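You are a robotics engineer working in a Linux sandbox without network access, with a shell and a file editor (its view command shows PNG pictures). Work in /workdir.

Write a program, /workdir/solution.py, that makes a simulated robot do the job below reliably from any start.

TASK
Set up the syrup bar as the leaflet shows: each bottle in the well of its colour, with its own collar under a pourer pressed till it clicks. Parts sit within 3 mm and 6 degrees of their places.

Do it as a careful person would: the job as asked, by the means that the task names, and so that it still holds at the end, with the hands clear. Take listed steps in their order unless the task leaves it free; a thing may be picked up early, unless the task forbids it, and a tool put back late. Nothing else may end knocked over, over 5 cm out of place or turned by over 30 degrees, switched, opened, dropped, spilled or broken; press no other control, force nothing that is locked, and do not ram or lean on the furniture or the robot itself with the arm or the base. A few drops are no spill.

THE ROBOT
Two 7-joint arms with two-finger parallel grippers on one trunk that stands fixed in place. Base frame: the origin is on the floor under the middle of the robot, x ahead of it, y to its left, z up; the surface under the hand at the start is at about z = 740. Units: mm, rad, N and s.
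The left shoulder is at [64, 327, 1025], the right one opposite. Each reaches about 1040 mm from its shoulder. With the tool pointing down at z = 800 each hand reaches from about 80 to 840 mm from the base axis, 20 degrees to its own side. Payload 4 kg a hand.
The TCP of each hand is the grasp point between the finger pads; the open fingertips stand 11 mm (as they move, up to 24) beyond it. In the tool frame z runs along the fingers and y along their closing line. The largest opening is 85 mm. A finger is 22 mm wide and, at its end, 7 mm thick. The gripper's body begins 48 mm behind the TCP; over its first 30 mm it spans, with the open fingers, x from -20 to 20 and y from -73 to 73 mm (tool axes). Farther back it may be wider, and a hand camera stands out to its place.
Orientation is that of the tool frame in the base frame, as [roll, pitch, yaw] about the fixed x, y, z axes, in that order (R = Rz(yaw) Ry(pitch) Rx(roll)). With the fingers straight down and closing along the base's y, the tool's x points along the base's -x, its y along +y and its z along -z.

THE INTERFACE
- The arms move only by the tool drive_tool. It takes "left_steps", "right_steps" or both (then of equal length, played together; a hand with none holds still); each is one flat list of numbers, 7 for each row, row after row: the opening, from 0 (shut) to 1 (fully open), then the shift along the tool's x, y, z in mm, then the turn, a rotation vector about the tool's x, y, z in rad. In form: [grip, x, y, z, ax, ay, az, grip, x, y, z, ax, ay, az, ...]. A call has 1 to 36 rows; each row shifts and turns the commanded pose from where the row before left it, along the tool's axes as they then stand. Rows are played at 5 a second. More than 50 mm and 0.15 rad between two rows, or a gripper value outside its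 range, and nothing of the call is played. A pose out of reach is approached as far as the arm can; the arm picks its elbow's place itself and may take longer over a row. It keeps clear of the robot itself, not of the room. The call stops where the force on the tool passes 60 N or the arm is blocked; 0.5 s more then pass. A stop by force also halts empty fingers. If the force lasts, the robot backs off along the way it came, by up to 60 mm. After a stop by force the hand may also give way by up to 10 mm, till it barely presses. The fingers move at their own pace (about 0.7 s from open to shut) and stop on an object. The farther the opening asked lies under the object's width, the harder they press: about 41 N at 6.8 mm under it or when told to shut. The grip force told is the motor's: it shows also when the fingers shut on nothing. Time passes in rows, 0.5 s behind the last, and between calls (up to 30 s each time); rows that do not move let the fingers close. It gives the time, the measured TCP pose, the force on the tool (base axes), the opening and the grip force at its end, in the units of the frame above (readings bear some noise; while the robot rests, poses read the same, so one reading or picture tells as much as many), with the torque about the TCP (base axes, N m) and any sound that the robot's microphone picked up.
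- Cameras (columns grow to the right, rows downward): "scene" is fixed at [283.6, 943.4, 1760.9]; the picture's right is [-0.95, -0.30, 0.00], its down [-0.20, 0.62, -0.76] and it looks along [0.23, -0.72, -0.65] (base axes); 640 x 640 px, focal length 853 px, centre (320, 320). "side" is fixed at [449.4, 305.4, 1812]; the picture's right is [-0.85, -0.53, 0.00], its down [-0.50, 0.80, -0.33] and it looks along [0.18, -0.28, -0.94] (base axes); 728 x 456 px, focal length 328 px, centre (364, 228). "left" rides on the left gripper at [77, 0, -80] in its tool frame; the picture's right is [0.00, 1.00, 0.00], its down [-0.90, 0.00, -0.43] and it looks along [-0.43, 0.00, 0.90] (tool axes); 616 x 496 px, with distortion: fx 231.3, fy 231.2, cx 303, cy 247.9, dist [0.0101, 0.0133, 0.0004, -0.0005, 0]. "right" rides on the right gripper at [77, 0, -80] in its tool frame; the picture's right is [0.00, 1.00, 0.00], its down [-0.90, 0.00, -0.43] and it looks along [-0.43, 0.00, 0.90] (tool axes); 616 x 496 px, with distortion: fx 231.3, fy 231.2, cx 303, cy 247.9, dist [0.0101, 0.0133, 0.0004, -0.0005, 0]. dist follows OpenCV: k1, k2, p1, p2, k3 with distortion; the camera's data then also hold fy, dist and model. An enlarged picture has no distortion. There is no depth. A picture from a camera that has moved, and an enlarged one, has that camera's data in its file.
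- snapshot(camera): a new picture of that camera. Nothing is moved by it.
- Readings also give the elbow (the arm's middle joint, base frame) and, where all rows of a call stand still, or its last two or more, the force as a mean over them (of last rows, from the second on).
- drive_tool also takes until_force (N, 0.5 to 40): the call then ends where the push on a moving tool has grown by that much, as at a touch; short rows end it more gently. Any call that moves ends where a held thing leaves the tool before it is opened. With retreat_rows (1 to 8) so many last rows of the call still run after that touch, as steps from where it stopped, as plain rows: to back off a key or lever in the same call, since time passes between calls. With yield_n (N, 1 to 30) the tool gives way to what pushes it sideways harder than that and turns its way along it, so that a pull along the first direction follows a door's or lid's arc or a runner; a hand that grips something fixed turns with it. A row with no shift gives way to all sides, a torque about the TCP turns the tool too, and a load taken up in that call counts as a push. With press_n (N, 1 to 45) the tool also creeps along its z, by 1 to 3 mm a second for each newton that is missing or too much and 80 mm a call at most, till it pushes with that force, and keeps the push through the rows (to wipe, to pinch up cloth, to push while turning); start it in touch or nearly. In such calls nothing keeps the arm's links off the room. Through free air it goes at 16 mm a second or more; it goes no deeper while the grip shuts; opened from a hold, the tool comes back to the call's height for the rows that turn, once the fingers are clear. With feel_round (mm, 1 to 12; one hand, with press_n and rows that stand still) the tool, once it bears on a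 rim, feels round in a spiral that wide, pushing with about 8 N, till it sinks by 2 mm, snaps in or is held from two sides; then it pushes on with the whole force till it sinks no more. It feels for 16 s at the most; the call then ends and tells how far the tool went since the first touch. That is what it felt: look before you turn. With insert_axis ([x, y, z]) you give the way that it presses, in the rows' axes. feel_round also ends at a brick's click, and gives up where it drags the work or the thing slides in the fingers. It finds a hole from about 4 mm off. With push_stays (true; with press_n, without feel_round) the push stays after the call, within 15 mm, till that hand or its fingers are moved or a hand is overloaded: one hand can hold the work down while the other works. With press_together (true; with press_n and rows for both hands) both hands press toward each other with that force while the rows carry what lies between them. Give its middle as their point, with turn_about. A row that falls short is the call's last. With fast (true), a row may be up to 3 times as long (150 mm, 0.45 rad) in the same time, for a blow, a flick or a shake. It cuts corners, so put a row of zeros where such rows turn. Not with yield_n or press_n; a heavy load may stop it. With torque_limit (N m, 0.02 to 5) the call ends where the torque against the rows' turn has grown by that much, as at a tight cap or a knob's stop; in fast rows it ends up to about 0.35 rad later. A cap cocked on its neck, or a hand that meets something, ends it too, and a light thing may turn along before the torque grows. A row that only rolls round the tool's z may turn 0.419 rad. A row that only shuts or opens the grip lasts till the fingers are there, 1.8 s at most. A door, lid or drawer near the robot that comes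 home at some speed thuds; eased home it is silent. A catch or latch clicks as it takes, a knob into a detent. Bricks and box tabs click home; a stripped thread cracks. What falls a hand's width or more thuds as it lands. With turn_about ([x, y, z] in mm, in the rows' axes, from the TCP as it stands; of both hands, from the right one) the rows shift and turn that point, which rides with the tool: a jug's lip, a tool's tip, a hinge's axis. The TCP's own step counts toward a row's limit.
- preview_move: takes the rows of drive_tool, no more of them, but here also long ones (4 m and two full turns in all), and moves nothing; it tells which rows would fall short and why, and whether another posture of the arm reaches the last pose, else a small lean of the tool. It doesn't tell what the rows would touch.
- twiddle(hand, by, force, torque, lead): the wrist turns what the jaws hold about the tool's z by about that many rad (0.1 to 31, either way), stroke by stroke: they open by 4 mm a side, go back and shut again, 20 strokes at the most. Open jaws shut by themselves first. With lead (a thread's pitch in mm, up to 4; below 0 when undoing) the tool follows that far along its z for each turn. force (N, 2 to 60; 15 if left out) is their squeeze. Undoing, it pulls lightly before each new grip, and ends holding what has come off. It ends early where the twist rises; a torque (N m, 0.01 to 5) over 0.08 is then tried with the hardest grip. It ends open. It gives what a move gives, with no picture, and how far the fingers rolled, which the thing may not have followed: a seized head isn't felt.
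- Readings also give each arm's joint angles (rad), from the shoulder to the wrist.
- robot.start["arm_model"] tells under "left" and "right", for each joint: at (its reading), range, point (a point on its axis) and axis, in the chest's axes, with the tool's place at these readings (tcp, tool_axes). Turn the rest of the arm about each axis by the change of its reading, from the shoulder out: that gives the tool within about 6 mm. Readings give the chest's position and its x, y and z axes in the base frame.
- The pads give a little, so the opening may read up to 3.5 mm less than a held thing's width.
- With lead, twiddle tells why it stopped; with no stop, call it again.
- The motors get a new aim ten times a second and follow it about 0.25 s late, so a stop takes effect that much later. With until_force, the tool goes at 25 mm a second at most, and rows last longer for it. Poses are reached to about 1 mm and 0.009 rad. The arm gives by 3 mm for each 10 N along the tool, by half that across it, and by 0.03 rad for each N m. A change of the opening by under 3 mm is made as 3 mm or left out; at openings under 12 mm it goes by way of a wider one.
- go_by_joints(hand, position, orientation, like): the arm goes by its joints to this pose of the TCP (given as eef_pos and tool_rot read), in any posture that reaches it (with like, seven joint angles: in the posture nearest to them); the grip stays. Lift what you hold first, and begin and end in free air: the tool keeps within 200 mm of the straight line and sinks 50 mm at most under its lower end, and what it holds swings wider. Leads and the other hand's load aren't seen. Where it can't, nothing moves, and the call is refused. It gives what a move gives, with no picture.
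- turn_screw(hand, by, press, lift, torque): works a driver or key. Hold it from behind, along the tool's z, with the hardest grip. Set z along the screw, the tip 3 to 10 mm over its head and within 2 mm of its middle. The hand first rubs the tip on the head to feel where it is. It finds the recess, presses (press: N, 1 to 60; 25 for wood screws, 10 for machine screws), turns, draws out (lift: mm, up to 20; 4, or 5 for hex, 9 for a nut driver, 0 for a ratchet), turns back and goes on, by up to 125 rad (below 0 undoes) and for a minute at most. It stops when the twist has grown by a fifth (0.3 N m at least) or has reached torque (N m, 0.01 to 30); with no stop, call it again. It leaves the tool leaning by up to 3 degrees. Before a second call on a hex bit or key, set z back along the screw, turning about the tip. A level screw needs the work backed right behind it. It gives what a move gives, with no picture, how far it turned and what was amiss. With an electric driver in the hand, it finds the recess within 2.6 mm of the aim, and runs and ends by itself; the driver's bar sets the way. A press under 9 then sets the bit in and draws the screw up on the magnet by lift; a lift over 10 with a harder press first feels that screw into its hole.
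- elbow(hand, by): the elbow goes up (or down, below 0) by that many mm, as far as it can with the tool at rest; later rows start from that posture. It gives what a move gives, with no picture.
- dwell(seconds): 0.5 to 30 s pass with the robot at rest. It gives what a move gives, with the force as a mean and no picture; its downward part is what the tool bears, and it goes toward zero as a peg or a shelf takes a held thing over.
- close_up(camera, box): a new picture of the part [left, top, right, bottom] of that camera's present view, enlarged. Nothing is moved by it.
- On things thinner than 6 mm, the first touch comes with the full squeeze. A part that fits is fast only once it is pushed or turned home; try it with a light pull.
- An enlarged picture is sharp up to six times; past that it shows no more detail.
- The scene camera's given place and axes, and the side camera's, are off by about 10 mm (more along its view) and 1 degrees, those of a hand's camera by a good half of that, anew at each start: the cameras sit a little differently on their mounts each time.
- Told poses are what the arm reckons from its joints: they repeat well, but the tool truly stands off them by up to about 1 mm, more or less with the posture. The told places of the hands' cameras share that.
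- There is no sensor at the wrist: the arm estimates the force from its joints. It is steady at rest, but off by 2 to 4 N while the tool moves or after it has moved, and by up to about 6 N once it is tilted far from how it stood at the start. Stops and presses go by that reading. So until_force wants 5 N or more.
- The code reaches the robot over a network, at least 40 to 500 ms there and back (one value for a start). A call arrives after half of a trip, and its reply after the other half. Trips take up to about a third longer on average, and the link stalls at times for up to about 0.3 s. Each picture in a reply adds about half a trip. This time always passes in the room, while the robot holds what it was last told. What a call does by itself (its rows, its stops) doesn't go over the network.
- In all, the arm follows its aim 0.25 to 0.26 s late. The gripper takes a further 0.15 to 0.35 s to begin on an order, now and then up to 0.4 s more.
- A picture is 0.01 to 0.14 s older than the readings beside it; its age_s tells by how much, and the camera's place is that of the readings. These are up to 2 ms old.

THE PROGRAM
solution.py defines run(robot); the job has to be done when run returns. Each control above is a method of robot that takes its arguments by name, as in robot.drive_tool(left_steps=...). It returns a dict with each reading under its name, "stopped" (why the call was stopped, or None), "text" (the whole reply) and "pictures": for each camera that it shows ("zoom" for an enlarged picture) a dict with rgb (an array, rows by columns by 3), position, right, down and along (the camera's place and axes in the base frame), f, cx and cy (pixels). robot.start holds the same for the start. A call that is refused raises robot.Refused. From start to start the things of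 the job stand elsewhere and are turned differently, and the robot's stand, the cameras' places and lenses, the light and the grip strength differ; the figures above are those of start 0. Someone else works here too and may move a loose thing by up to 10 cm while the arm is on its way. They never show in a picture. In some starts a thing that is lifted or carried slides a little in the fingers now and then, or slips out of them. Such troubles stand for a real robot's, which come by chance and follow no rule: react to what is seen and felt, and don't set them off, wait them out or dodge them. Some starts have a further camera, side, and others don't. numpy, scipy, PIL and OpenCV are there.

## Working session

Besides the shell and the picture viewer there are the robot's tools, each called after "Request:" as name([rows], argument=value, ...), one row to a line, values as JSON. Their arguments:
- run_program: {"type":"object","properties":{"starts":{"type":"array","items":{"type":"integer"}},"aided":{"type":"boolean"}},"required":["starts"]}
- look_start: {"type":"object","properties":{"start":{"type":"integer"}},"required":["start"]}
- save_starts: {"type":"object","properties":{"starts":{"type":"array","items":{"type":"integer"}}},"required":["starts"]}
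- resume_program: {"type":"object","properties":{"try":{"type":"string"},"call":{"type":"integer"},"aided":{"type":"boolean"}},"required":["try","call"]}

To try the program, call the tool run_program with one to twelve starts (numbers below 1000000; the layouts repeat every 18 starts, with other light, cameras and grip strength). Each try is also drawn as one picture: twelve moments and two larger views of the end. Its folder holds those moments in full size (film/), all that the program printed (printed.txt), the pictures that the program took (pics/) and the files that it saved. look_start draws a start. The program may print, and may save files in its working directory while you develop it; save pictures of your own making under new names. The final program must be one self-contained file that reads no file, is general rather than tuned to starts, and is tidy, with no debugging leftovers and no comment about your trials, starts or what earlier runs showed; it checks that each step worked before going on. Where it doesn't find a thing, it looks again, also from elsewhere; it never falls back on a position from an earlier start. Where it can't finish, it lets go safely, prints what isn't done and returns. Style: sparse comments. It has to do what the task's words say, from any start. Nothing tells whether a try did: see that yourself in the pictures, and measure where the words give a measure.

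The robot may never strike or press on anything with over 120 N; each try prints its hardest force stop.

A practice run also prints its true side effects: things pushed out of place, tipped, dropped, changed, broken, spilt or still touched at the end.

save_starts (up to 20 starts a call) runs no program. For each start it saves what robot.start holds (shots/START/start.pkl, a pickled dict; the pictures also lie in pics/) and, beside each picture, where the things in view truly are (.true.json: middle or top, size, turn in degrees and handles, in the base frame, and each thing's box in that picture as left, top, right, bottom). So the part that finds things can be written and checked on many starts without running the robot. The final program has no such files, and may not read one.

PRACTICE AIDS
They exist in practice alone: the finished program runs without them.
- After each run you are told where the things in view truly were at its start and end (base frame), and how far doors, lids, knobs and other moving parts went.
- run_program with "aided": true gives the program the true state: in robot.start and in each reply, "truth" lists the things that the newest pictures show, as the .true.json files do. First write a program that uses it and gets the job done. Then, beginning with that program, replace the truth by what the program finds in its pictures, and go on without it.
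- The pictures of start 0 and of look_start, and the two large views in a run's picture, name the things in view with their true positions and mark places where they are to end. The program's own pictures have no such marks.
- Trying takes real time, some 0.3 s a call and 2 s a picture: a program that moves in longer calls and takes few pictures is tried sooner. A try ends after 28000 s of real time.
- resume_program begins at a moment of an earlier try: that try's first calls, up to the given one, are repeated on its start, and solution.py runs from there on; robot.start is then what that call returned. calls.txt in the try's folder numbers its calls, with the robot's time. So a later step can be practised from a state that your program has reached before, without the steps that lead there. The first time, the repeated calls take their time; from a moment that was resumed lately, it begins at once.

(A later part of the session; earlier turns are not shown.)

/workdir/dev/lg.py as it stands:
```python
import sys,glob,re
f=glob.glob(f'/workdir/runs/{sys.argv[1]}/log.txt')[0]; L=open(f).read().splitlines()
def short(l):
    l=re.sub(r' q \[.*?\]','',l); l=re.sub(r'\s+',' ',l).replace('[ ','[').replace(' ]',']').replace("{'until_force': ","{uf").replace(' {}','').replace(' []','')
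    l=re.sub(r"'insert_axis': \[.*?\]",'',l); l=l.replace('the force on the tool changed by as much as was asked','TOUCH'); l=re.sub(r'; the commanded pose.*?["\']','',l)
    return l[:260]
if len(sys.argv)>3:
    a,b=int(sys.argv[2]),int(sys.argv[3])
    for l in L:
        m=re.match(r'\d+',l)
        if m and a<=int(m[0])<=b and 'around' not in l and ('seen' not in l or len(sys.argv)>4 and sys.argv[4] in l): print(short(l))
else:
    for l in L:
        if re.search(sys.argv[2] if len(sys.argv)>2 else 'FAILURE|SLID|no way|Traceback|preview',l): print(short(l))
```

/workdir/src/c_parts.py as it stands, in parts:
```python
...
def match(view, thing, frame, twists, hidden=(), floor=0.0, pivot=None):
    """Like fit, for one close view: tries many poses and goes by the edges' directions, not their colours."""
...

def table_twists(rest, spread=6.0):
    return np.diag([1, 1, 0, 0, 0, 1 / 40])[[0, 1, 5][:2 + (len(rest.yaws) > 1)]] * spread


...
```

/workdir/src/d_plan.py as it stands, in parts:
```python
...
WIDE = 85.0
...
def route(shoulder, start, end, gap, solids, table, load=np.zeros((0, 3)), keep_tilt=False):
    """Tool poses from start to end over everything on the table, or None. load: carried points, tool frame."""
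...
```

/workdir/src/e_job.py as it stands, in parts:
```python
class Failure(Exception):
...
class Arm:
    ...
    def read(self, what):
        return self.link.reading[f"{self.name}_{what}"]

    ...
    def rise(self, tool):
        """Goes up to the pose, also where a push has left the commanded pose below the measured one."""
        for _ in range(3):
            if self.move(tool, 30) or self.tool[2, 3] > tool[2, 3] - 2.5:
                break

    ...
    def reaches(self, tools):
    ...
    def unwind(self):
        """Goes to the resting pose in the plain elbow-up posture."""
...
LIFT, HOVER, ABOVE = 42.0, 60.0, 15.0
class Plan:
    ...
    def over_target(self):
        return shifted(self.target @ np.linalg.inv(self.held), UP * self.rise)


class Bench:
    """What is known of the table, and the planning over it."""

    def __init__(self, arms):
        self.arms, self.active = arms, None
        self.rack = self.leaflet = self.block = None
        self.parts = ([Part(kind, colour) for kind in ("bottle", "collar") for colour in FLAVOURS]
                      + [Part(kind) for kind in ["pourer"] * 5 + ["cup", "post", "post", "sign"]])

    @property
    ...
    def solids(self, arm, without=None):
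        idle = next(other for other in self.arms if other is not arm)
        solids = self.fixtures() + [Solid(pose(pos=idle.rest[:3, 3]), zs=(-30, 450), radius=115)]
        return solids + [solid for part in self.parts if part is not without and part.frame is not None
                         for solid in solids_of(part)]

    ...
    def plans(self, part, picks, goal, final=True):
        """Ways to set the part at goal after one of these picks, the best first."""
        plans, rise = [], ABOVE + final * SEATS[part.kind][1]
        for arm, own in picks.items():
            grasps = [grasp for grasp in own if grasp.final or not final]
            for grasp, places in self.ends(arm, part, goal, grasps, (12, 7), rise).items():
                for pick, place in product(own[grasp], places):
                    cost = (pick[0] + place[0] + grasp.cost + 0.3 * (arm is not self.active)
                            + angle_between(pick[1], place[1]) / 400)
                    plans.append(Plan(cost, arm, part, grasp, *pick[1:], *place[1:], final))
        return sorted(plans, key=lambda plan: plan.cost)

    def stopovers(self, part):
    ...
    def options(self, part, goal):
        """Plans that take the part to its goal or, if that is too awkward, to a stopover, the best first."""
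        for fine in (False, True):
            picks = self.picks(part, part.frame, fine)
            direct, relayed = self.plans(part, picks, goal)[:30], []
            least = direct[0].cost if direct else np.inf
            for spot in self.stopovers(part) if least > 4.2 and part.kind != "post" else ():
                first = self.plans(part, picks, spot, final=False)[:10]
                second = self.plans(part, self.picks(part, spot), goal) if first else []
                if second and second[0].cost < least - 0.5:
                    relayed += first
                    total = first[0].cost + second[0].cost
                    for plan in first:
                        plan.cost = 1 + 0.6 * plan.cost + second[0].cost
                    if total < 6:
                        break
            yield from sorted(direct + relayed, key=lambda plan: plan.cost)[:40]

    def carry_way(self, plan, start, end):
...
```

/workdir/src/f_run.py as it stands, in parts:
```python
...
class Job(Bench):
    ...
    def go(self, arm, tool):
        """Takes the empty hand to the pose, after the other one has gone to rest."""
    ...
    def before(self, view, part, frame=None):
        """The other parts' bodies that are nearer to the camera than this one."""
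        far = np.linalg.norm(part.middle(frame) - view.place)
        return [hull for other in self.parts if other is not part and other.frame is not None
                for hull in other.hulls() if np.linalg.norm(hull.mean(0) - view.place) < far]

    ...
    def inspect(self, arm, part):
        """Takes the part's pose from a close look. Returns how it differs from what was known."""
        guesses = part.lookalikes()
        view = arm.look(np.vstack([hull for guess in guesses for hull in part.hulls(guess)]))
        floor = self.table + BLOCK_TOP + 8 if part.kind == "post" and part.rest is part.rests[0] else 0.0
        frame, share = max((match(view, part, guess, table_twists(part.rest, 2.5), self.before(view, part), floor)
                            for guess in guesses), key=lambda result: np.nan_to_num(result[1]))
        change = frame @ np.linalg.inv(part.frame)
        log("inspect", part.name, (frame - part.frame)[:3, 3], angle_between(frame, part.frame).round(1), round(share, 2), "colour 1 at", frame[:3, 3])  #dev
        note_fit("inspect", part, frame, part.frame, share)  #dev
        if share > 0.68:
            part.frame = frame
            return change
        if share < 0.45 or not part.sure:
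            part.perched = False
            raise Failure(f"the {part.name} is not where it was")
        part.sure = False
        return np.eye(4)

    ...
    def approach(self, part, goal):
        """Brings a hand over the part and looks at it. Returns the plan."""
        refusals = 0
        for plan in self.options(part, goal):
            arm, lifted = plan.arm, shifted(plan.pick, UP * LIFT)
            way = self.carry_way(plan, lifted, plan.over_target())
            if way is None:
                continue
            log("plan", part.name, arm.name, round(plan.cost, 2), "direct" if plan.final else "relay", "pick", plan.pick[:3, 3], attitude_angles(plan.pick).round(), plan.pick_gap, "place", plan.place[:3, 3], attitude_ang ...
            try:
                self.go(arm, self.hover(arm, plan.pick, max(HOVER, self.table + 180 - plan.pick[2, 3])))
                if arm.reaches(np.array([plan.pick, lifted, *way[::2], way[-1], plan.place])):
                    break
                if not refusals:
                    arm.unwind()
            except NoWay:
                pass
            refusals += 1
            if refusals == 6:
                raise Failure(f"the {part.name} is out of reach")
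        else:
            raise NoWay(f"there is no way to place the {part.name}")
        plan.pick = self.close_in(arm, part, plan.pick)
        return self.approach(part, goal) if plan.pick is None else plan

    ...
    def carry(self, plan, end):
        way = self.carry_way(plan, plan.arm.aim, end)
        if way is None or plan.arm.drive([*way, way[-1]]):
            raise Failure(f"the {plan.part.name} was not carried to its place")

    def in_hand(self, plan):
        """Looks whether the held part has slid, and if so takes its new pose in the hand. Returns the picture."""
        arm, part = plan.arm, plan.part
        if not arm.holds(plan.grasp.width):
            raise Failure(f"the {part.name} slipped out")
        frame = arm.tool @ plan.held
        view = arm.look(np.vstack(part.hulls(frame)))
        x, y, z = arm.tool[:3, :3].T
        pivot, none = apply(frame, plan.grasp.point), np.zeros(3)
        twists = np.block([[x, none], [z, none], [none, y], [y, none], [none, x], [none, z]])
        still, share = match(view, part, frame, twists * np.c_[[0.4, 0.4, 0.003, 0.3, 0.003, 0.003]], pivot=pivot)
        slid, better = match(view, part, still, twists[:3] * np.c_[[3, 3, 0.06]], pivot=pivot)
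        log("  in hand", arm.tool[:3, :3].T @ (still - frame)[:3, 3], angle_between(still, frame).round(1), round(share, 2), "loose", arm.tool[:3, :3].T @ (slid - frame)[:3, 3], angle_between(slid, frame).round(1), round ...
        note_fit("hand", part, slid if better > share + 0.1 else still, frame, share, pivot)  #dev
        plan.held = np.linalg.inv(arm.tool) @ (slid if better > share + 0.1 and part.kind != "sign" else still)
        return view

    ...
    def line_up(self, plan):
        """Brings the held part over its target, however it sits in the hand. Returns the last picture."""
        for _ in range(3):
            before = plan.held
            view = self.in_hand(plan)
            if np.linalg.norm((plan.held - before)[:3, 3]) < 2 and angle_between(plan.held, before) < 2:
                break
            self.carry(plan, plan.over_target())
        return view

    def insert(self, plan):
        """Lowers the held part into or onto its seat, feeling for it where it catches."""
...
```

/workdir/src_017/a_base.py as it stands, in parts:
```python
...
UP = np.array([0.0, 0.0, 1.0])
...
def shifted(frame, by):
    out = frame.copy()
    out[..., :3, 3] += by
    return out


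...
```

```bash
cd /workdir/dev; for r in ../runs/00[67]_* ../runs/015_* ../runs/01[67]_* ../runs/021_*; do [ -f $r/log.txt ] && grep -B2 "slipped" $r/log.txt | grep -v "^--" | sed -E 's/ q \[[^]]*\]//; s/err \[[^]]*\]//; s/the commanded pose.*//' | cut -c1-210 | sed "s#^#$(basename $r) #"; done | head -70
```

```text
015_start2 103   left 4 {} at [657.7 405.2 931.2] [0.2 9.9 0.2]  F [0.0, 0.2, -3.1] gap 24.1 []
015_start2 104   left 26 {} at [ 657.3  405.2 1092.5] [ 0.2 10.2  0.2]  F [0.1, 0.1, 0.3] gap 0.0 ['heard: thud', 'stopped in row 6 (left hand): the held thing left the tool; 
015_start2 104 FAILURE the green bottle slipped out
015_start2 163   in hand [ 0.1 -0.2 -0.2] 0.1 0.89 loose [ 1.1 -0.2 -1. ] 0.2 0.91 
015_start2 164   right 4 {} at [542.9 287.8 930.9] [48.  27.9  0. ]  F [-1.4, 1.2, 0.6] gap 0.0 ['stopped in row 4 (right hand): the held thing left the tool; 
015_start2 164 FAILURE the blue bottle slipped out
015_start3 345   right 4 {} at [ 580.  -386.8  813.5] [177.4 -12.   36. ]  F [-0.7, 0.8, -2.7] gap 9.6 []
015_start3 346   right 43 {} at [ 579.7 -386.9  932.4] [177.5 -12.1  35.9]  F [-0.5, 0.1, -0.9] gap 0.0 ['stopped in row 5 (right hand): the held thing left the tool; 
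015_start3 346 FAILURE the pourer slipped out
016_start6 282   left 4 {} at [748.9 337.6 806.9] [ 4.   0.  -0.1]  F [1.0, -1.5, -1.1] gap 31.3 []
016_start6 283   left 26 {} at [510.2 -60.2 882.8] [ 0.1 -0.   0.1]  F [0.5, -0.7, -0.6] gap 0.0 ['heard: thud', 'stopped in row 22 (left hand): the held thing left the tool; 
016_start6 283 FAILURE the pourer slipped out
016_start8 119   in hand [-0.1  0.  -0.3] 0.1 0.93 loose [-0.1  0.  -0.4] 0.1 0.93 
016_start8 120   left 4 {} at [599.2 254.7 931.7] [-35.7  20.1  -0. ]  F [-0.6, 1.4, -1.7] gap 0.0 ['stopped in row 4 (left hand): the held thing left the tool; 
016_start8 120 FAILURE the green bottle slipped out
017_start21 558   right 2 {} at [ 851.6 -466.5  830. ] [-0.2 28.   0. ]  F [0.4, -4.5, -3.2] gap 49.6 []
017_start21 559   right 4 {} at [ 851.3 -466.5  872.1] [-0.3 28.   0. ]  F [-0.5, -3.8, -3.8] gap 45.2 ['stopped in row 4 (right hand): the held thing left the tool; 
017_start21 559 FAILURE the cup slipped out
021_start22 56   right 2 {} at [502.6 126.5 888.3] [48.1 10.1 -0.1]  F [-0.6, 1.1, 0.8] gap 23.6 []
021_start22 57   right 4 {} at [502.4 126.7 931.1] [48.1 10.2 -0.1]  F [-0.2, 0.4, -0.5] gap 0.0 ['stopped in row 4 (right hand): the held thing left the tool; 
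021_start22 57 FAILURE the green bottle slipped out
021_start22 471   left 4 {} at [574.1 166.1 814. ] [-94.9 -25.   12.1]  F [-3.2, 0.0, 0.5] gap 31.3 []
021_start22 472   left 38 {} at [574.3 165.6 921.5] [-94.9 -24.9  12.1]  F [-2.5, 0.4, -0.6] gap 0.0 ['stopped in row 4 (left hand): the held thing left the tool; 
021_start22 472 FAILURE the pourer slipped out
021_start33 56   right 2 {} at [777.4 -22.6 889.6] [23.9 20.   0.1]  F [-0.8, -0.8, -0.5] gap 24.0 []
021_start33 57   right 4 {} at [775.6 -23.1 932. ] [23.9 20.   0.1]  F [0.2, 0.4, -1.3] gap 0.0 ['stopped in row 4 (right hand): the held thing left the tool; 
021_start33 57 FAILURE the yellow bottle slipped out
021_start34 450   left 4 {} at [596.3 -56.  808.3] [-7.4 18.   0.1]  F [-1.4, 0.4, 1.3] gap 48.0 []
021_start34 451   left 33 {} at [556.7 -37.9 940.1] [33.9 -7.7 -0.1]  F [-1.7, -1.5, -0.1] gap 25.5 ['heard: thud', 'stopped in row 15 (left hand): the held thing left the tool; 
021_start34 451 FAILURE the pourer slipped out
021_start34 516   left 4 {} at [410.4 270.6 810.6] [106.8 -48.5  11.1]  F [1.9, 0.8, 0.1] gap 31.2 []
021_start34 517   left 36 {} at [429.7 248.9 984.8] [ 99.7 -39.8  10.3]  F [0.2, -0.2, 1.2] gap 20.5 ['heard: thud', 'stopped in row 9 (left hand): the held thing left the tool; 
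021_start34 517 FAILURE the pourer slipped out
```

```bash
cd /workdir; cp -r src src_021; python3 - <<'E'
import re
def sub(f,a,b):
    s=open(f).read(); assert s.count(a)==1,(f,a,s.count(a)); open(f,'w').write(s.replace(a,b))
F='src/f_run.py'
sub(F,'''        refusals = 0
        for plan in self.options(part, goal):
            arm, lifted = plan.arm, shifted(plan.pick, UP * LIFT)
            way = self.carry_way(plan, lifted, plan.over_target())
            if way is None:
                continue
''','''        refusals = []
        for plan in self.options(part, goal):
            arm, lifted = plan.arm, shifted(plan.pick, UP * LIFT)
            hover = self.hover(arm, plan.pick, max(HOVER, self.table + 180 - plan.pick[2, 3]))
            way = None if refusals.count(arm) > 3 else self.carry_way(plan, lifted, plan.over_target())
            if way is None or route(arm.shoulder, arm.rest, hover, WIDE, self.solids(arm), self.table) is None:
                continue
''')
sub(F,'''                self.go(arm, self.hover(arm, plan.pick, max(HOVER, self.table + 180 - plan.pick[2, 3])))
                if arm.reaches(np.array([plan.pick, lifted, *way[::2], way[-1], plan.place])):
                    break
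                if not refusals:
                    arm.unwind()
            except NoWay:
                pass
            refusals += 1
            if refusals == 6:
                raise Failure(f"the {part.name} is out of reach")
''','''                self.go(arm, hover)
                if arm.reaches(np.array([plan.pick, lifted, *way[::2], way[-1], plan.place])):
                    break
                if arm not in refusals:
                    arm.unwind()
            except NoWay:
                pass
            refusals.append(arm)
''')
sub(F,'''        slid, better = match(view, part, still, twists[:3] * np.c_[[3, 3, 0.06]], pivot=pivot)
''','''        slid, better = best_match(view, part, [shifted(still, -UP * drop) for drop in (0, 9, 18, 27)],
                                  twists[:3] * np.c_[[3, 3, 0.06]], pivot=pivot)
''')
sub(F,'''        frame, share = max((match(view, part, guess, table_twists(part.rest, 2.5), self.before(view, part), floor)
                            for guess in guesses), key=lambda result: np.nan_to_num(result[1]))
''','''        frame, share = best_match(view, part, guesses, table_twists(part.rest, 2.5), hidden=self.before(view, part),
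                                  floor=floor)
''')
sub(F,'''                break
            self.carry(plan, plan.over_target())
        return view
''','''                break
            plan.arm.rise(shifted(plan.arm.aim, UP * max(0, (plan.over_target() - plan.arm.aim)[2, 3])))
            self.carry(plan, plan.over_target())
        return view
''')
sub('src/c_parts.py','''def table_twists(''','''def best_match(view, thing, frames, twists, **options):
    matches = [match(view, thing, frame, twists, **options) for frame in frames]
    return max(matches, key=lambda result: np.nan_to_num(result[1]))


def table_twists(''')
sub('src/e_job.py','''            direct, relayed = self.plans(part, picks, goal)[:30], []
''','''            direct, relayed = self.plans(part, picks, goal), []
''')
sub('src/e_job.py','''                first = self.plans(part, picks, spot, final=False)[:10]
''','''                first = cheapest(self.plans(part, picks, spot, final=False), 8)
''')
sub('src/e_job.py','''            yield from sorted(direct + relayed, key=lambda plan: plan.cost)[:40]
''','''            yield from cheapest(direct + relayed, 30)
''')
sub('src/e_job.py','''        return sorted(plans, key=lambda plan: plan.cost)
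''','''        return cheapest(plans, 24)
''')
sub('src/e_job.py','''class Bench:
''','''def cheapest(plans, count):
    """So many of each arm's plans, the cheapest first."""
    kept = []
    for plan in sorted(plans, key=lambda plan: plan.cost):
        if sum(other.arm is plan.arm for other in kept) < count:
            kept.append(plan)
    return kept


class Bench:
''')
E
cat dev/sim.py
```

```text
from lib import *
def setup(n):
    j=Job(FakeRobot(n)); R,L,f=pickle.load(open(f'/workdir/dev/found{n}.pkl','rb')); j.rack,j.leaflet=R,L
    j.wells=dict(zip(FLAVOURS+(None,),WELLS))
    tr=truth(n); f=[x for x in f if x[0] not in('cup','post')]+[(t['name'].split()[-1],None,pose(pos=[*t['centre'][:2],740])) for t in tr if t['name'].split()[-1] in('cup','post')]
    for p in j.parts:
        x=next((x for x in f if x[0]==p.kind and x[1]==p.colour),None)
        if x is None: print('missing',p.name); continue
        p.frame=x[2]; f=[y for y in f if y is not x]
    a,c=[p.frame[:3,3] for p in j.parts if p.kind=='post']; j.block=pose(turn('z',np.degrees(np.arctan2(*(a-c)[1::-1]))),(a+c)/2)
    for a in j.arms: a.aim=a.rest
    return j
def simulate(j):
    out=''
    for kind in SEATS:
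        for it in range(16):
            left=[p for p in j.kind(kind,False) if p.frame is not None and p.misses<3]
            if not left: break
            p,goal=j.choose(left); ok=False
            for k,pl in enumerate(j.options(p,goal)):
                arm=pl.arm
                if j.carry_way(pl,shifted(pl.pick,UP*LIFT),pl.over_target()) is None: continue
                H=j.hover(arm,pl.pick,max(HOVER,j.table+180-pl.pick[2,3]))
                r1=route(arm.shoulder,arm.aim if arm is j.active else arm.rest,H,WIDE,j.solids(arm),740)
                if r1 is None: out+='(unwind)'; r1=route(arm.shoulder,arm.rest,H,WIDE,j.solids(arm),740)
                if r1 is not None: ok=True; break
            if not ok: out+=f'{kind[:3]} FAIL at {p.frame[:2,3].round()}; '; p.misses+=3; continue
            A,B=attitude_angles(pl.pick),attitude_angles(pl.place)
            if pl.cost>2.5 or k or not pl.final or kind=='sign': out+=f"{kind[:3]}{'' if pl.final else '>>'}{arm.name[0]} {pl.cost:.1f}{'#%d'%k if k else ''} t{A[1]:.0f}"+(f'/{B[1]:.0f}' if kind=='pourer' else '')+(f' a{pl.grasp.point[0]:.0f}' if kind=='sign' else '')+'; '
            p.frame,p.placed=(goal,True) if pl.final else (pl.target,False); j.active=arm; arm.aim=j.hover(arm,pl.place)
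    return out
if __name__=='__main__':
  for n in map(int,sys.argv[1:]):
    t0=time.time(); print(n,simulate(setup(n)),round(time.time()-t0),flush=True)
```

```bash
cd /workdir/dev; export OMP_NUM_THREADS=1 OPENBLAS_NUM_THREADS=1; (python3 sim.py 0 2 4 6 8 10 12 14 16 > /tmp/a.txt &  python3 sim.py 1 3 5 7 9 11 13 15 17 > /tmp/b.txt; wait); cat /tmp/a.txt /tmp/b.txt | sort -n; cd ..; python3 dev/build.py; cat dev/build.py
```

```text
0 pour 3.1 t25/-65; pou>>l 3.4 t15/15; sigl 2.8 t57 a0;  5
1 poul 3.4 t12/-78; pou>>r 4.9 t25/25; sigr 2.1 t57 a0;  8
2 sigr 3.6 t35 a0;  5
3 pou>>r 3.4 t-25/-25; pou>>r 3.7 t-25/-25; pou>>l 4.2 t-42/-6; sig>>r 3.3 t-10 a0; sigr 2.1 t-30 a0;  7
4 pour 2.6 t-12/78; poul 3.2 t-25/65; pou>>l 4.0 t0/0; sig>>r 4.7 t0 a0; sigr 3.6 t42 a0;  6
5 poul 3.6 t12/-78; pou>>l 3.2 t18/-42; posr 1.2#3 t42; sigl 3.5 t57 a-40;  6
6 pou>>l 3.1 t0/0; sig>>r 4.6 t0 a0; sigr 3.5 t42 a0;  6
7 pou>>r 3.3 t-35/-35; pou>>l 3.5 t15/15; sig>>r 4.7 t0 a0; sigr 3.6 t42 a0;  6
8 pour 4.1 t12/-78; posr 0.7#1 t28; sigr 3.3 t35 a0;  6
9 pour 2.5 t-45/45; pou>>r 3.2 t0/0; sig>>r 4.0 t0 a0; sigr 2.8 t-30 a40;  6
10 colr 2.6 t10; sigr 2.7 t-30 a40;  6
11 poul 2.7 t25/-65; pou>>l 5.5 t10/10; sigl 2.1 t57 a0;  12
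12 pou>>l 3.1 t15/15; pou>>l 4.6 t-30/-30; sigr 2.4 t57 a0;  8
13 coll 2.6 t20; pour 3.2 t-12/78; pour 3.8 t12/-78; sigr 2.1 t50 a0;  5
14 coll 2.9 t42; sig>>r 5.6#2 t-10 a0; sigr 3.5 t42 a0;  7
15 poul 2.8 t-12/78; (unwind)sig>>r 4.7#1 t0 a0; sigr 3.6 t42 a0;  7
16 poul 2.7 t-45/45; pou>>l 4.5 t18/-42; sigl 2.8 t57 a0;  6
17 coll 2.7 t35; pou FAIL at [592. -92.]; sig>>r 5.7 t-15 a40; sigr 2.4 t50 a0;  8
import glob,sys
def build(dev=True,out='/workdir/solution.py'):
    s='\n\n'.join(open(f).read() for f in sorted(glob.glob('/workdir/src/*.py')))
    if dev: s+='\n\n'+open('/workdir/dev/wrap.py').read()
    else: s=''.join(l for l in s.splitlines(True) if not l.rstrip().endswith('#dev'))
    compile(s,out,'exec'); open(out,'w').write(s)
if __name__=='__main__': build(dev='final' not in sys.argv)
```

Request:
run_program(starts=[19,24,25,26,27,29])

```text
start 19: the program ran to its end; ended at 783 s after 512 calls; force stops 0; side effects: none; picture: runs/022_start19/film.png
truly, at the start (base frame, mm): red syrup bottle middle [622.0, 385.0, 814.0], turned 89.0 degrees; red collar middle [447.0, 285.0, 746.0], turned 167.0 degrees; yellow syrup bottle middle [852.0, 491.0, 814.0], turned -145.0 degrees; yellow collar middle [497.0, -261.0, 746.0], turned 158.0 degrees; green syrup bottle middle [755.0, 385.0, 814.0], turned 108.0 degrees; green collar middle [719.0, 499.0, 746.0], turned 10.0 degrees; purple syrup bottle middle [493.0, 428.0, 814.0], turned 92.0 degrees; purple collar middle [824.0, 165.0, 746.0], turned -26.0 degrees; blue syrup bottle middle [530.0, 325.0, 814.0], turned -138.0 degrees; blue collar middle [393.0, 129.0, 746.0], turned -162.0 degrees; white straw cup middle [541.0, -85.0, 800.0], turned -101.0 degrees; sign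 post middle [703.0, -364.0, 844.0], turned -100.0 degrees; sign post middle [768.0, -375.0, 844.0], turned -100.0 degrees; pink sign middle [795.0, -148.0, 765.0], turned -99.0 degrees; black pourer middle [778.0, 84.0, 756.0], turned -135.0 degrees; black pourer middle [555.0, 12.0, 756.0], turned -137.0 degrees
truly, at the end (base frame, mm): red syrup bottle middle [680.0, 230.0, 820.0], turned 89.0 degrees; red collar middle [680.0, 230.0, 874.0], turned -147.0 degrees; yellow syrup bottle middle [680.0, 157.0, 820.0], turned -133.0 degrees; yellow collar middle [680.0, 157.0, 874.0], turned -178.0 degrees; green syrup bottle middle [681.0, 85.0, 820.0], turned 96.0 degrees; green collar middle [681.0, 85.0, 874.0], turned -14.0 degrees; purple syrup bottle middle [680.0, 14.0, 820.0], turned 56.0 degrees; purple collar middle [680.0, 14.0, 874.0], turned -40.0 degrees; blue syrup bottle middle [680.0, -58.0, 820.0], turned -126.0 degrees; blue collar middle [680.0, -58.0, 874.0], turned -150.0 degrees; white straw cup middle [681.0, -130.0, 806.0], turned -88.0 degrees; sign post middle [736.0, -94.0, 850.0], turned -88.0 degrees; sign post middle [736.0, 194.0, 850.0], turned -88.0 degrees; pink sign middle [736.0, 49.0, 961.0], turned -90.0 degrees; black pourer middle [680.0, 14.0, 906.0], turned 152.0 degrees; black pourer middle [680.0, 157.0, 906.0], turned 169.0 degrees
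The syrup bar is set up.
calls 512 clock 782.7 real 657 surveys 1

start 24: the program ran to its end; ended at 1084 s after 599 calls; force stops 0; side effects: none; picture: runs/022_start24/film.png
truly, at the start (base frame, mm): red syrup bottle middle [729.0, 435.0, 814.0], turned 85.0 degrees; red collar middle [565.0, -198.0, 746.0], turned -50.0 degrees; yellow syrup bottle middle [814.0, 243.0, 814.0], turned -136.0 degrees; yellow collar middle [841.0, 53.0, 746.0], turned -149.0 degrees; green syrup bottle middle [529.0, 278.0, 814.0], turned -96.0 degrees; green collar middle [542.0, -63.0, 746.0], turned -119.0 degrees; purple syrup bottle middle [661.0, 266.0, 814.0], turned -125.0 degrees; purple collar middle [821.0, -7.0, 746.0], turned 172.0 degrees; blue syrup bottle middle [537.0, 196.0, 814.0], turned -106.0 degrees; blue collar middle [813.0, -179.0, 746.0], turned 63.0 degrees; white straw cup middle [377.0, 51.0, 800.0], turned -39.0 degrees; sign post middle [547.0, -461.0, 844.0], turned -92.0 degrees; sign post middle [613.0, -463.0, 844.0], turned -92.0 degrees; pink sign middle [684.0, -375.0, 765.0], turned 3.0 degrees; black pourer middle [762.0, 337.0, 756.0], turned 4.0 degrees; black pourer middle [539.0, 33.0, 756.0], turned 6.0 degrees
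truly, at the end (base frame, mm): red syrup bottle middle [680.0, 130.0, 820.0], turned 69.0 degrees; red collar middle [680.0, 130.0, 874.0], turned -25.0 degrees; yellow syrup bottle middle [680.0, 59.0, 820.0], turned -148.0 degrees; yellow collar middle [680.0, 59.0, 874.0], turned -137.0 degrees; green syrup bottle middle [680.0, -14.0, 820.0], turned -108.0 degrees; green collar middle [680.0, -14.0, 874.0], turned -118.0 degrees; purple syrup bottle middle [680.0, -86.0, 820.0], turned -137.0 degrees; purple collar middle [680.0, -86.0, 874.0], turned -176.0 degrees; blue syrup bottle middle [680.0, -159.0, 820.0], turned -130.0 degrees; blue collar middle [681.0, -159.0, 874.0], turned 62.0 degrees; white straw cup middle [680.0, -230.0, 806.0], turned -40.0 degrees; sign post middle [736.0, 94.0, 850.0], turned -93.0 degrees; sign post middle [736.0, -194.0, 850.0], turned -67.0 degrees; pink sign middle [736.0, -51.0, 961.0], turned -90.0 degrees; black pourer middle [680.0, -14.0, 906.0], turned -178.0 degrees; black pourer middle [680.0, 59.0, 906.0], turned -157.0 degrees
note: the red bottle slipped out
The syrup bar is set up.
calls 599 clock 1084.1 real 861 surveys 2

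start 25: the program ran to its end; ended at 875 s after 559 calls; force stops 0; side effects: none; picture: runs/022_start25/film.png
truly, at the start (base frame, mm): red syrup bottle middle [458.0, 11.0, 814.0], turned 3.0 degrees; red collar middle [700.0, 290.0, 746.0], turned -112.0 degrees; yellow syrup bottle middle [806.0, 79.0, 814.0], turned 94.0 degrees; yellow collar middle [377.0, -177.0, 746.0], turned 125.0 degrees; green syrup bottle middle [533.0, 382.0, 814.0], turned 38.0 degrees; green collar middle [787.0, 343.0, 746.0], turned -120.0 degrees; purple syrup bottle middle [693.0, 427.0, 814.0], turned -3.0 degrees; purple collar middle [763.0, 254.0, 746.0], turned 31.0 degrees; blue syrup bottle middle [561.0, 186.0, 814.0], turned 23.0 degrees; blue collar middle [536.0, -274.0, 746.0], turned 108.0 degrees; white straw cup middle [820.0, -258.0, 800.0], turned -50.0 degrees; sign post middle [651.0, -428.0, 844.0], turned -92.0 degrees; sign post middle [717.0, -430.0, 844.0], turned -92.0 degrees; pink sign middle [585.0, -521.0, 765.0], turned -8.0 degrees; black pourer middle [800.0, 164.0, 756.0], turned -47.0 degrees; black pourer middle [446.0, -194.0, 756.0], turned -85.0 degrees
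truly, at the end (base frame, mm): red syrup bottle middle [680.0, 129.0, 820.0], turned 15.0 degrees; red collar middle [680.0, 130.0, 874.0], turned -112.0 degrees; yellow syrup bottle middle [680.0, 58.0, 820.0], turned 94.0 degrees; yellow collar middle [680.0, 58.0, 874.0], turned 149.0 degrees; green syrup bottle middle [680.0, -15.0, 820.0], turned 15.0 degrees; green collar middle [680.0, -15.0, 874.0], turned -144.0 degrees; purple syrup bottle middle [681.0, -86.0, 820.0], turned -39.0 degrees; purple collar middle [681.0, -86.0, 874.0], turned 32.0 degrees; blue syrup bottle middle [680.0, -159.0, 820.0], turned 2.0 degrees; blue collar middle [680.0, -159.0, 874.0], turned 98.0 degrees; white straw cup middle [681.0, -230.0, 806.0], turned -27.0 degrees; sign post middle [736.0, 93.0, 850.0], turned -92.0 degrees; sign post middle [736.0, -194.0, 850.0], turned -81.0 degrees; pink sign middle [736.0, -52.0, 961.0], turned -90.0 degrees; black pourer middle [680.0, -15.0, 906.0], turned 169.0 degrees; black pourer middle [680.0, 58.0, 906.0], turned 167.0 degrees
The syrup bar is set up.
calls 559 clock 875.1 real 750 surveys 1

start 26: the program ran to its end; ended at 767 s after 510 calls; force stops 0; side effects: none; picture: runs/022_start26/film.png
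truly, at the start (base frame, mm): red syrup bottle middle [723.0, 260.0, 814.0], turned 156.0 degrees; red collar middle [534.0, 30.0, 746.0], turned 109.0 degrees; yellow syrup bottle middle [784.0, 85.0, 814.0], turned -153.0 degrees; yellow collar middle [830.0, -46.0, 746.0], turned 114.0 degrees; green syrup bottle middle [604.0, 253.0, 814.0], turned -128.0 degrees; green collar middle [459.0, -11.0, 746.0], turned -84.0 degrees; purple syrup bottle middle [721.0, 184.0, 814.0], turned -3.0 degrees; purple collar middle [803.0, 228.0, 746.0], turned 24.0 degrees; blue syrup bottle middle [732.0, 392.0, 814.0], turned 6.0 degrees; blue collar middle [430.0, -236.0, 746.0], turned -9.0 degrees; white straw cup middle [798.0, -275.0, 800.0], turned 85.0 degrees; sign post middle [507.0, -427.0, 844.0], turned -56.0 degrees; sign post middle [561.0, -390.0, 844.0], turned -56.0 degrees; pink sign middle [657.0, -590.0, 765.0], turned -178.0 degrees; black pourer middle [460.0, 116.0, 756.0], turned 104.0 degrees; black pourer middle [592.0, -53.0, 756.0], turned -40.0 degrees
truly, at the end (base frame, mm): red syrup bottle middle [681.0, 79.0, 820.0], turned 156.0 degrees; red collar middle [681.0, 79.0, 874.0], turned 88.0 degrees; yellow syrup bottle middle [680.0, 9.0, 820.0], turned -153.0 degrees; yellow collar middle [680.0, 9.0, 874.0], turned 105.0 degrees; green syrup bottle middle [680.0, -64.0, 820.0], turned -127.0 degrees; green collar middle [680.0, -64.0, 874.0], turned -130.0 degrees; purple syrup bottle middle [680.0, -136.0, 820.0], turned -27.0 degrees; purple collar middle [680.0, -136.0, 874.0], turned 1.0 degrees; blue syrup bottle middle [680.0, -208.0, 820.0], turned -6.0 degrees; blue collar middle [680.0, -208.0, 874.0], turned -33.0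 degrees; white straw cup middle [680.0, -280.0, 806.0], turned 109.0 degrees; sign post middle [736.0, 44.0, 850.0], turned -56.0 degrees; sign post middle [736.0, -244.0, 850.0], turned -56.0 degrees; pink sign middle [736.0, -100.0, 961.0], turned -90.0 degrees; black pourer middle [680.0, -208.0, 906.0], turned -84.0 degrees; black pourer middle [680.0, -64.0, 906.0], turned -178.0 degrees
The syrup bar is set up.
calls 510 clock 766.6 real 645 surveys 1

start 27: the program ran to its end; ended at 903 s after 528 calls; force stops 0; side effects: none; picture: runs/022_start27/film.png
truly, at the start (base frame, mm): red syrup bottle middle [639.0, 340.0, 814.0], turned -55.0 degrees; red collar middle [822.0, -149.0, 746.0], turned 180.0 degrees; yellow syrup bottle middle [780.0, 97.0, 814.0], turned 86.0 degrees; yellow collar middle [415.0, 99.0, 746.0], turned 167.0 degrees; green syrup bottle middle [762.0, 385.0, 814.0], turned 123.0 degrees; green collar middle [481.0, 33.0, 746.0], turned 120.0 degrees; purple syrup bottle middle [541.0, -146.0, 814.0], turned 166.0 degrees; purple collar middle [558.0, 9.0, 746.0], turned 63.0 degrees; blue syrup bottle middle [819.0, 178.0, 814.0], turned -11.0 degrees; blue collar middle [520.0, 96.0, 746.0], turned -94.0 degrees; white straw cup middle [548.0, -271.0, 800.0], turned -153.0 degrees; sign post middle [540.0, -484.0, 844.0], turned -92.0 degrees; sign post middle [606.0, -485.0, 844.0], turned -92.0 degrees; pink sign middle [706.0, -403.0, 765.0], turned 6.0 degrees; black pourer middle [565.0, 188.0, 756.0], turned 104.0 degrees; black pourer middle [795.0, -38.0, 756.0], turned -38.0 degrees
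truly, at the end (base frame, mm): red syrup bottle middle [680.0, 80.0, 820.0], turned -79.0 degrees; red collar middle [680.0, 80.0, 874.0], turned -156.0 degrees; yellow syrup bottle middle [680.0, 8.0, 820.0], turned 86.0 degrees; yellow collar middle [680.0, 9.0, 874.0], turned 180.0 degrees; green syrup bottle middle [680.0, -65.0, 820.0], turned 99.0 degrees; green collar middle [680.0, -65.0, 874.0], turned 144.0 degrees; purple syrup bottle middle [681.0, -136.0, 820.0], turned 166.0 degrees; purple collar middle [680.0, -136.0, 874.0], turned 50.0 degrees; blue syrup bottle middle [680.0, -208.0, 820.0], turned -35.0 degrees; blue collar middle [680.0, -208.0, 874.0], turned -118.0 degrees; white straw cup middle [679.0, -281.0, 806.0], turned -154.0 degrees; sign post middle [736.0, 44.0, 850.0], turned -92.0 degrees; sign post middle [736.0, -244.0, 850.0], turned -80.0 degrees; pink sign middle [735.0, -101.0, 961.0], turned -90.0 degrees; black pourer middle [680.0, -208.0, 906.0], turned 161.0 degrees; black pourer middle [680.0, 8.0, 906.0], turned 149.0 degrees
The syrup bar is set up.
calls 528 clock 902.7 real 725 surveys 1

start 29: the program ran to its end; ended at 840 s after 520 calls; force stops 0; side effects: none; picture: runs/022_start29/film.png
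truly, at the start (base frame, mm): red syrup bottle middle [509.0, 148.0, 814.0], turned -88.0 degrees; red collar middle [493.0, -191.0, 746.0], turned -119.0 degrees; yellow syrup bottle middle [627.0, 465.0, 814.0], turned -115.0 degrees; yellow collar middle [790.0, -228.0, 746.0], turned 92.0 degrees; green syrup bottle middle [765.0, 364.0, 814.0], turned -63.0 degrees; green collar middle [372.0, -70.0, 746.0], turned -167.0 degrees; purple syrup bottle middle [393.0, 236.0, 814.0], turned 127.0 degrees; purple collar middle [524.0, -33.0, 746.0], turned 97.0 degrees; blue syrup bottle middle [642.0, 300.0, 814.0], turned 59.0 degrees; blue collar middle [397.0, 84.0, 746.0], turned -180.0 degrees; white straw cup middle [714.0, -302.0, 800.0], turned -85.0 degrees; sign post middle [616.0, -420.0, 844.0], turned -79.0 degrees; sign post middle [681.0, -407.0, 844.0], turned -79.0 degrees; pink sign middle [477.0, -326.0, 765.0], turned -178.0 degrees; black pourer middle [891.0, 219.0, 756.0], turned 178.0 degrees; black pourer middle [384.0, 341.0, 756.0], turned 22.0 degrees
truly, at the end (base frame, mm): red syrup bottle middle [680.0, 180.0, 820.0], turned -88.0 degrees; red collar middle [680.0, 180.0, 874.0], turned -83.0 degrees; yellow syrup bottle middle [680.0, 108.0, 820.0], turned -139.0 degrees; yellow collar middle [680.0, 108.0, 874.0], turned 128.0 degrees; green syrup bottle middle [680.0, 36.0, 820.0], turned -87.0 degrees; green collar middle [680.0, 36.0, 874.0], turned 158.0 degrees; purple syrup bottle middle [680.0, -36.0, 820.0], turned 91.0 degrees; purple collar middle [680.0, -36.0, 874.0], turned 98.0 degrees; blue syrup bottle middle [680.0, -108.0, 820.0], turned 47.0 degrees; blue collar middle [680.0, -109.0, 874.0], turned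 157.0 degrees; white straw cup middle [680.0, -180.0, 806.0], turned -50.0 degrees; sign post middle [736.0, 144.0, 850.0], turned -79.0 degrees; sign post middle [736.0, -144.0, 850.0], turned -67.0 degrees; pink sign middle [736.0, 1.0, 961.0], turned 90.0 degrees; black pourer middle [680.0, -36.0, 906.0], turned 180.0 degrees; black pourer middle [680.0, -108.0, 906.0], turned 178.0 degrees
The syrup bar is set up.
calls 520 clock 840.0 real 701 surveys 1
```

```bash
cd /workdir/runs; ls 022_start25; ls 022_start25/film; tail -5 022_start25/printed.txt | cut -c1-300; cd ../dev; python3 lg.py 022_start25 520 560 | grep -v "seen\|around" | cut -c1-220; for r in 19 24 25 26 27 29; do echo == $r; python3 lg.py 022_start$r; done
```

```text
calls.txt
film
film.png
log.txt
pics
printed.txt
solution.py
state.pkl
00_0s.png
01_32s.png
02_90s.png
03_115s.png
04_149s.png
05_190s.png
06_263s.png
07_332s.png
08_432s.png
09_533s.png
10_745s.png
11_875s.png
The syrup bar is set up.
calls 559 clock 875.1 real 750 surveys 1
520 inspect sign [-1. 0.7 0.] 0.1 0.87 colour 1 at [584.5 -521.6 739.6]
521 right 2 at [584.3 -522. 849.1] [-8.4 0.1 -0.1] err [-0.9 0.2 0.5] F [-1.5, 2.0, -2.6] gap 25.9
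522 right 3 at [583.7 -521.7 818.5] [-8.4 0.1 -0.1] err [-0.8 -0.1 -0.4] F [-0.4, 1.7, -0.5] gap 25.9
523 right 7 {uf8} at [583.5 -521.3 788.7] [-8.4 0.1 -0.1] err [-1. 0.3 0.1] F [0.5, 1.5, -0.7] gap 25.9
524 right 2 at [583.5 -521.3 788.8] [-8.4 0.1 -0.1] err [-0.7 0.2 0.2] F [0.3, 1.6, 1.9] gap 8.0
525 right 4 at [584.8 -521.1 830.9] [-8.4 0. -0.1] err [0.3 0.5 0.3] F [0.3, -1.9, -4.7] gap 8.0
526 right 27 at [417.8 -59.6 805.3] [0.1 -0.2 0.4] err [-1.2 0.4 1.5] F [1.3, -0.1, -2.7] gap 8.0
527 in hand [-0.1 -0.2 0.3] 0.1 0.94 loose [0.1 -0.2 0.6] 0.7 0.96 
528 right 4 {uf6} at [418.7 -59.5 788.9] [0. -0.1 -0.] err [-0.3 0.7 3.8] F [1.2, 1.1, -1.6] gap 8.0 ["stopped in row 4 (right hand): TOUCHs line, as far along as t"]
529 right 2 at [418.6 -59.6 789.] [0.1 -0.1 -0.] err [-0.1 -0.1 0.1] F [1.2, 0.7, -1.0] gap 19.8
530 right 4 at [418.1 -60.2 831.] [0.1 -0.1 -0.] err [-0.5 -0.6 0.] F [0.5, 0.7, -4.8] gap 19.8
531 right 3 at [419.4 -60.3 848.7] [0. -0.1 -0.] err [-0.6 -0.3 0.1] F [0.8, -0.1, -3.4] gap 19.8
532 right 2 at [419.4 -60.3 848.5] [0. -0.1 -0.] err [-0.5 -0.2 -0.1] F [0.8, -0.1, -3.3] gap 85.1
532 == checkpoint 828.6
532 plan sign right 3.56 direct pick [428.3 -60. 789.8] [180. 42. -0.] 26.0 place [736. -58.9 985.8] [90. 42. -0.] 20.0
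534 right 34 at [427.8 -60. 919.3] [179.8 41.9 -0.3] err [-0.5 0. -0.3] F [-0.5, 3.2, -0.2] gap 85.1
537 right 5 at [428.4 -60.6 849.7] [179.9 42. -0.2] err [0.1 -0.6 -0.1] F [1.9, 3.7, -1.6] gap 85.1
538 inspect sign [-0.8 0.6 0.] 0.1 0.85 colour 1 at [419.2 -59.4 739.6]
539 right 2 at [428.4 -60.5 850.] [179.9 42. -0.2] err [0.1 -0.4 0.2] F [1.8, 3.7, -1.7] gap 25.6
540 right 3 at [426.8 -59.5 820.] [179.9 42. -0.2] err [-0.7 -0.1 -0.1] F [-0.2, 3.9, -0.7] gap 25.6
541 right 7 {uf8} at [427.6 -59.2 789.6] [179.9 42. -0.2] err [0.1 0.2 -0.2] F [1.6, 3.3, -0.4] gap 25.6
542 right 2 at [427.5 -59.2 789.5] [180. 42. -0.2] err [0. 0.2 -0.3] F [1.8, 3.2, -0.3] gap 8.0
543 right 4 at [426.6 -59.4 831.9] [-179.6 42. 0.2] err [-0.9 0. 0.1] F [0.1, 1.0, -1.2] gap 8.0
544 right 36 at [736.4 -58.6 1018.7] [90. 42. -0.3] err [0.4 0.3 0.2] F [-1.9, 1.6, -3.9] gap 8.0
545 in hand [0.2 -0. 0.] 0.1 0.85 loose [-4.2 -0.1 7.5] 3.0 0.86 
545 rack offset [0.3 -0.1] 1.0
546 right 2 at [736.4 -58.5 1014.3] [90. 42. -0.3] err [0.1 0.7 -0.] F [-1.1, 2.2, -3.0] gap 8.0
547 right 7 {uf6} at [736.5 -59.1 985.4] [90. 42.2 -0.] err [0.2 0.1 5.1] F [-1.4, 1.1, 2.4] gap 8.0
547 remaining 0.1 0.1
548 right 2 at [736.6 -59.1 985.4] [90. 42.2 0.2] err [0.1 0. 0.] F [-1.1, 0.9, -2.6] gap 19.8
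549 right 4 at [736. -58.4 1023.2] [90. 42.1 0.2] err [-0.6 0.7 -4.2] F [-1.3, -0.8, -4.5] gap 19.8
550 right 2 at [736.6 -59.5 1026.9] [90. 42.2 0.2] err [0. -0.4 -0.5] F [-0.8, -0.3, -4.9] gap 19.8
551 right 3 at [736.4 -59.3 1045.2] [90. 42.1 0.2] err [0.4 -0.4 -0.6] F [-2.3, 1.5, -3.7] gap 19.8
552 right 2 at [735.5 -59.1 1045.4] [90.3 41.7 0.2] err [-0.6 -0.1 -0.3] F [-1.3, 0.2, -2.8] gap 84.8
554 right 13 at [690.4 -67.2 1120.3] [20.1 30. -0.2] err [0.2 0. -0.3] F [-0.6, -0.3, -3.9] gap 84.8
555 confirm sign [0.5 -1.5 0.6] 0.1 0.83
556 right 4 at [690.4 -66.6 1161.8] [20.2 30. -0.2] err [0. 0.6 -0.5] F [-0.5, -1.6, -1.3] gap 84.8
557 right 2 at [690.4 -66.7 1162.] [20.2 30. -0.2] err [0. 0.3 -0.2] F [-0.5, -1.6, -1.3] gap 84.8
559 right 15 at [400.2 -490. 1130.7] [-14.8 12.2 -0.3] err [0.2 0. 0.7] F [1.7, -1.5, -1.5] gap 84.8
== 19
== 24
99 FAILURE the red bottle slipped out
396 in hand [-0.2 0.1 -0.3] 0.2 0.79 loose [-0.7 0.1 -0.8] 1.6 0.91 SLID
== 25
== 26
== 27
== 29
```

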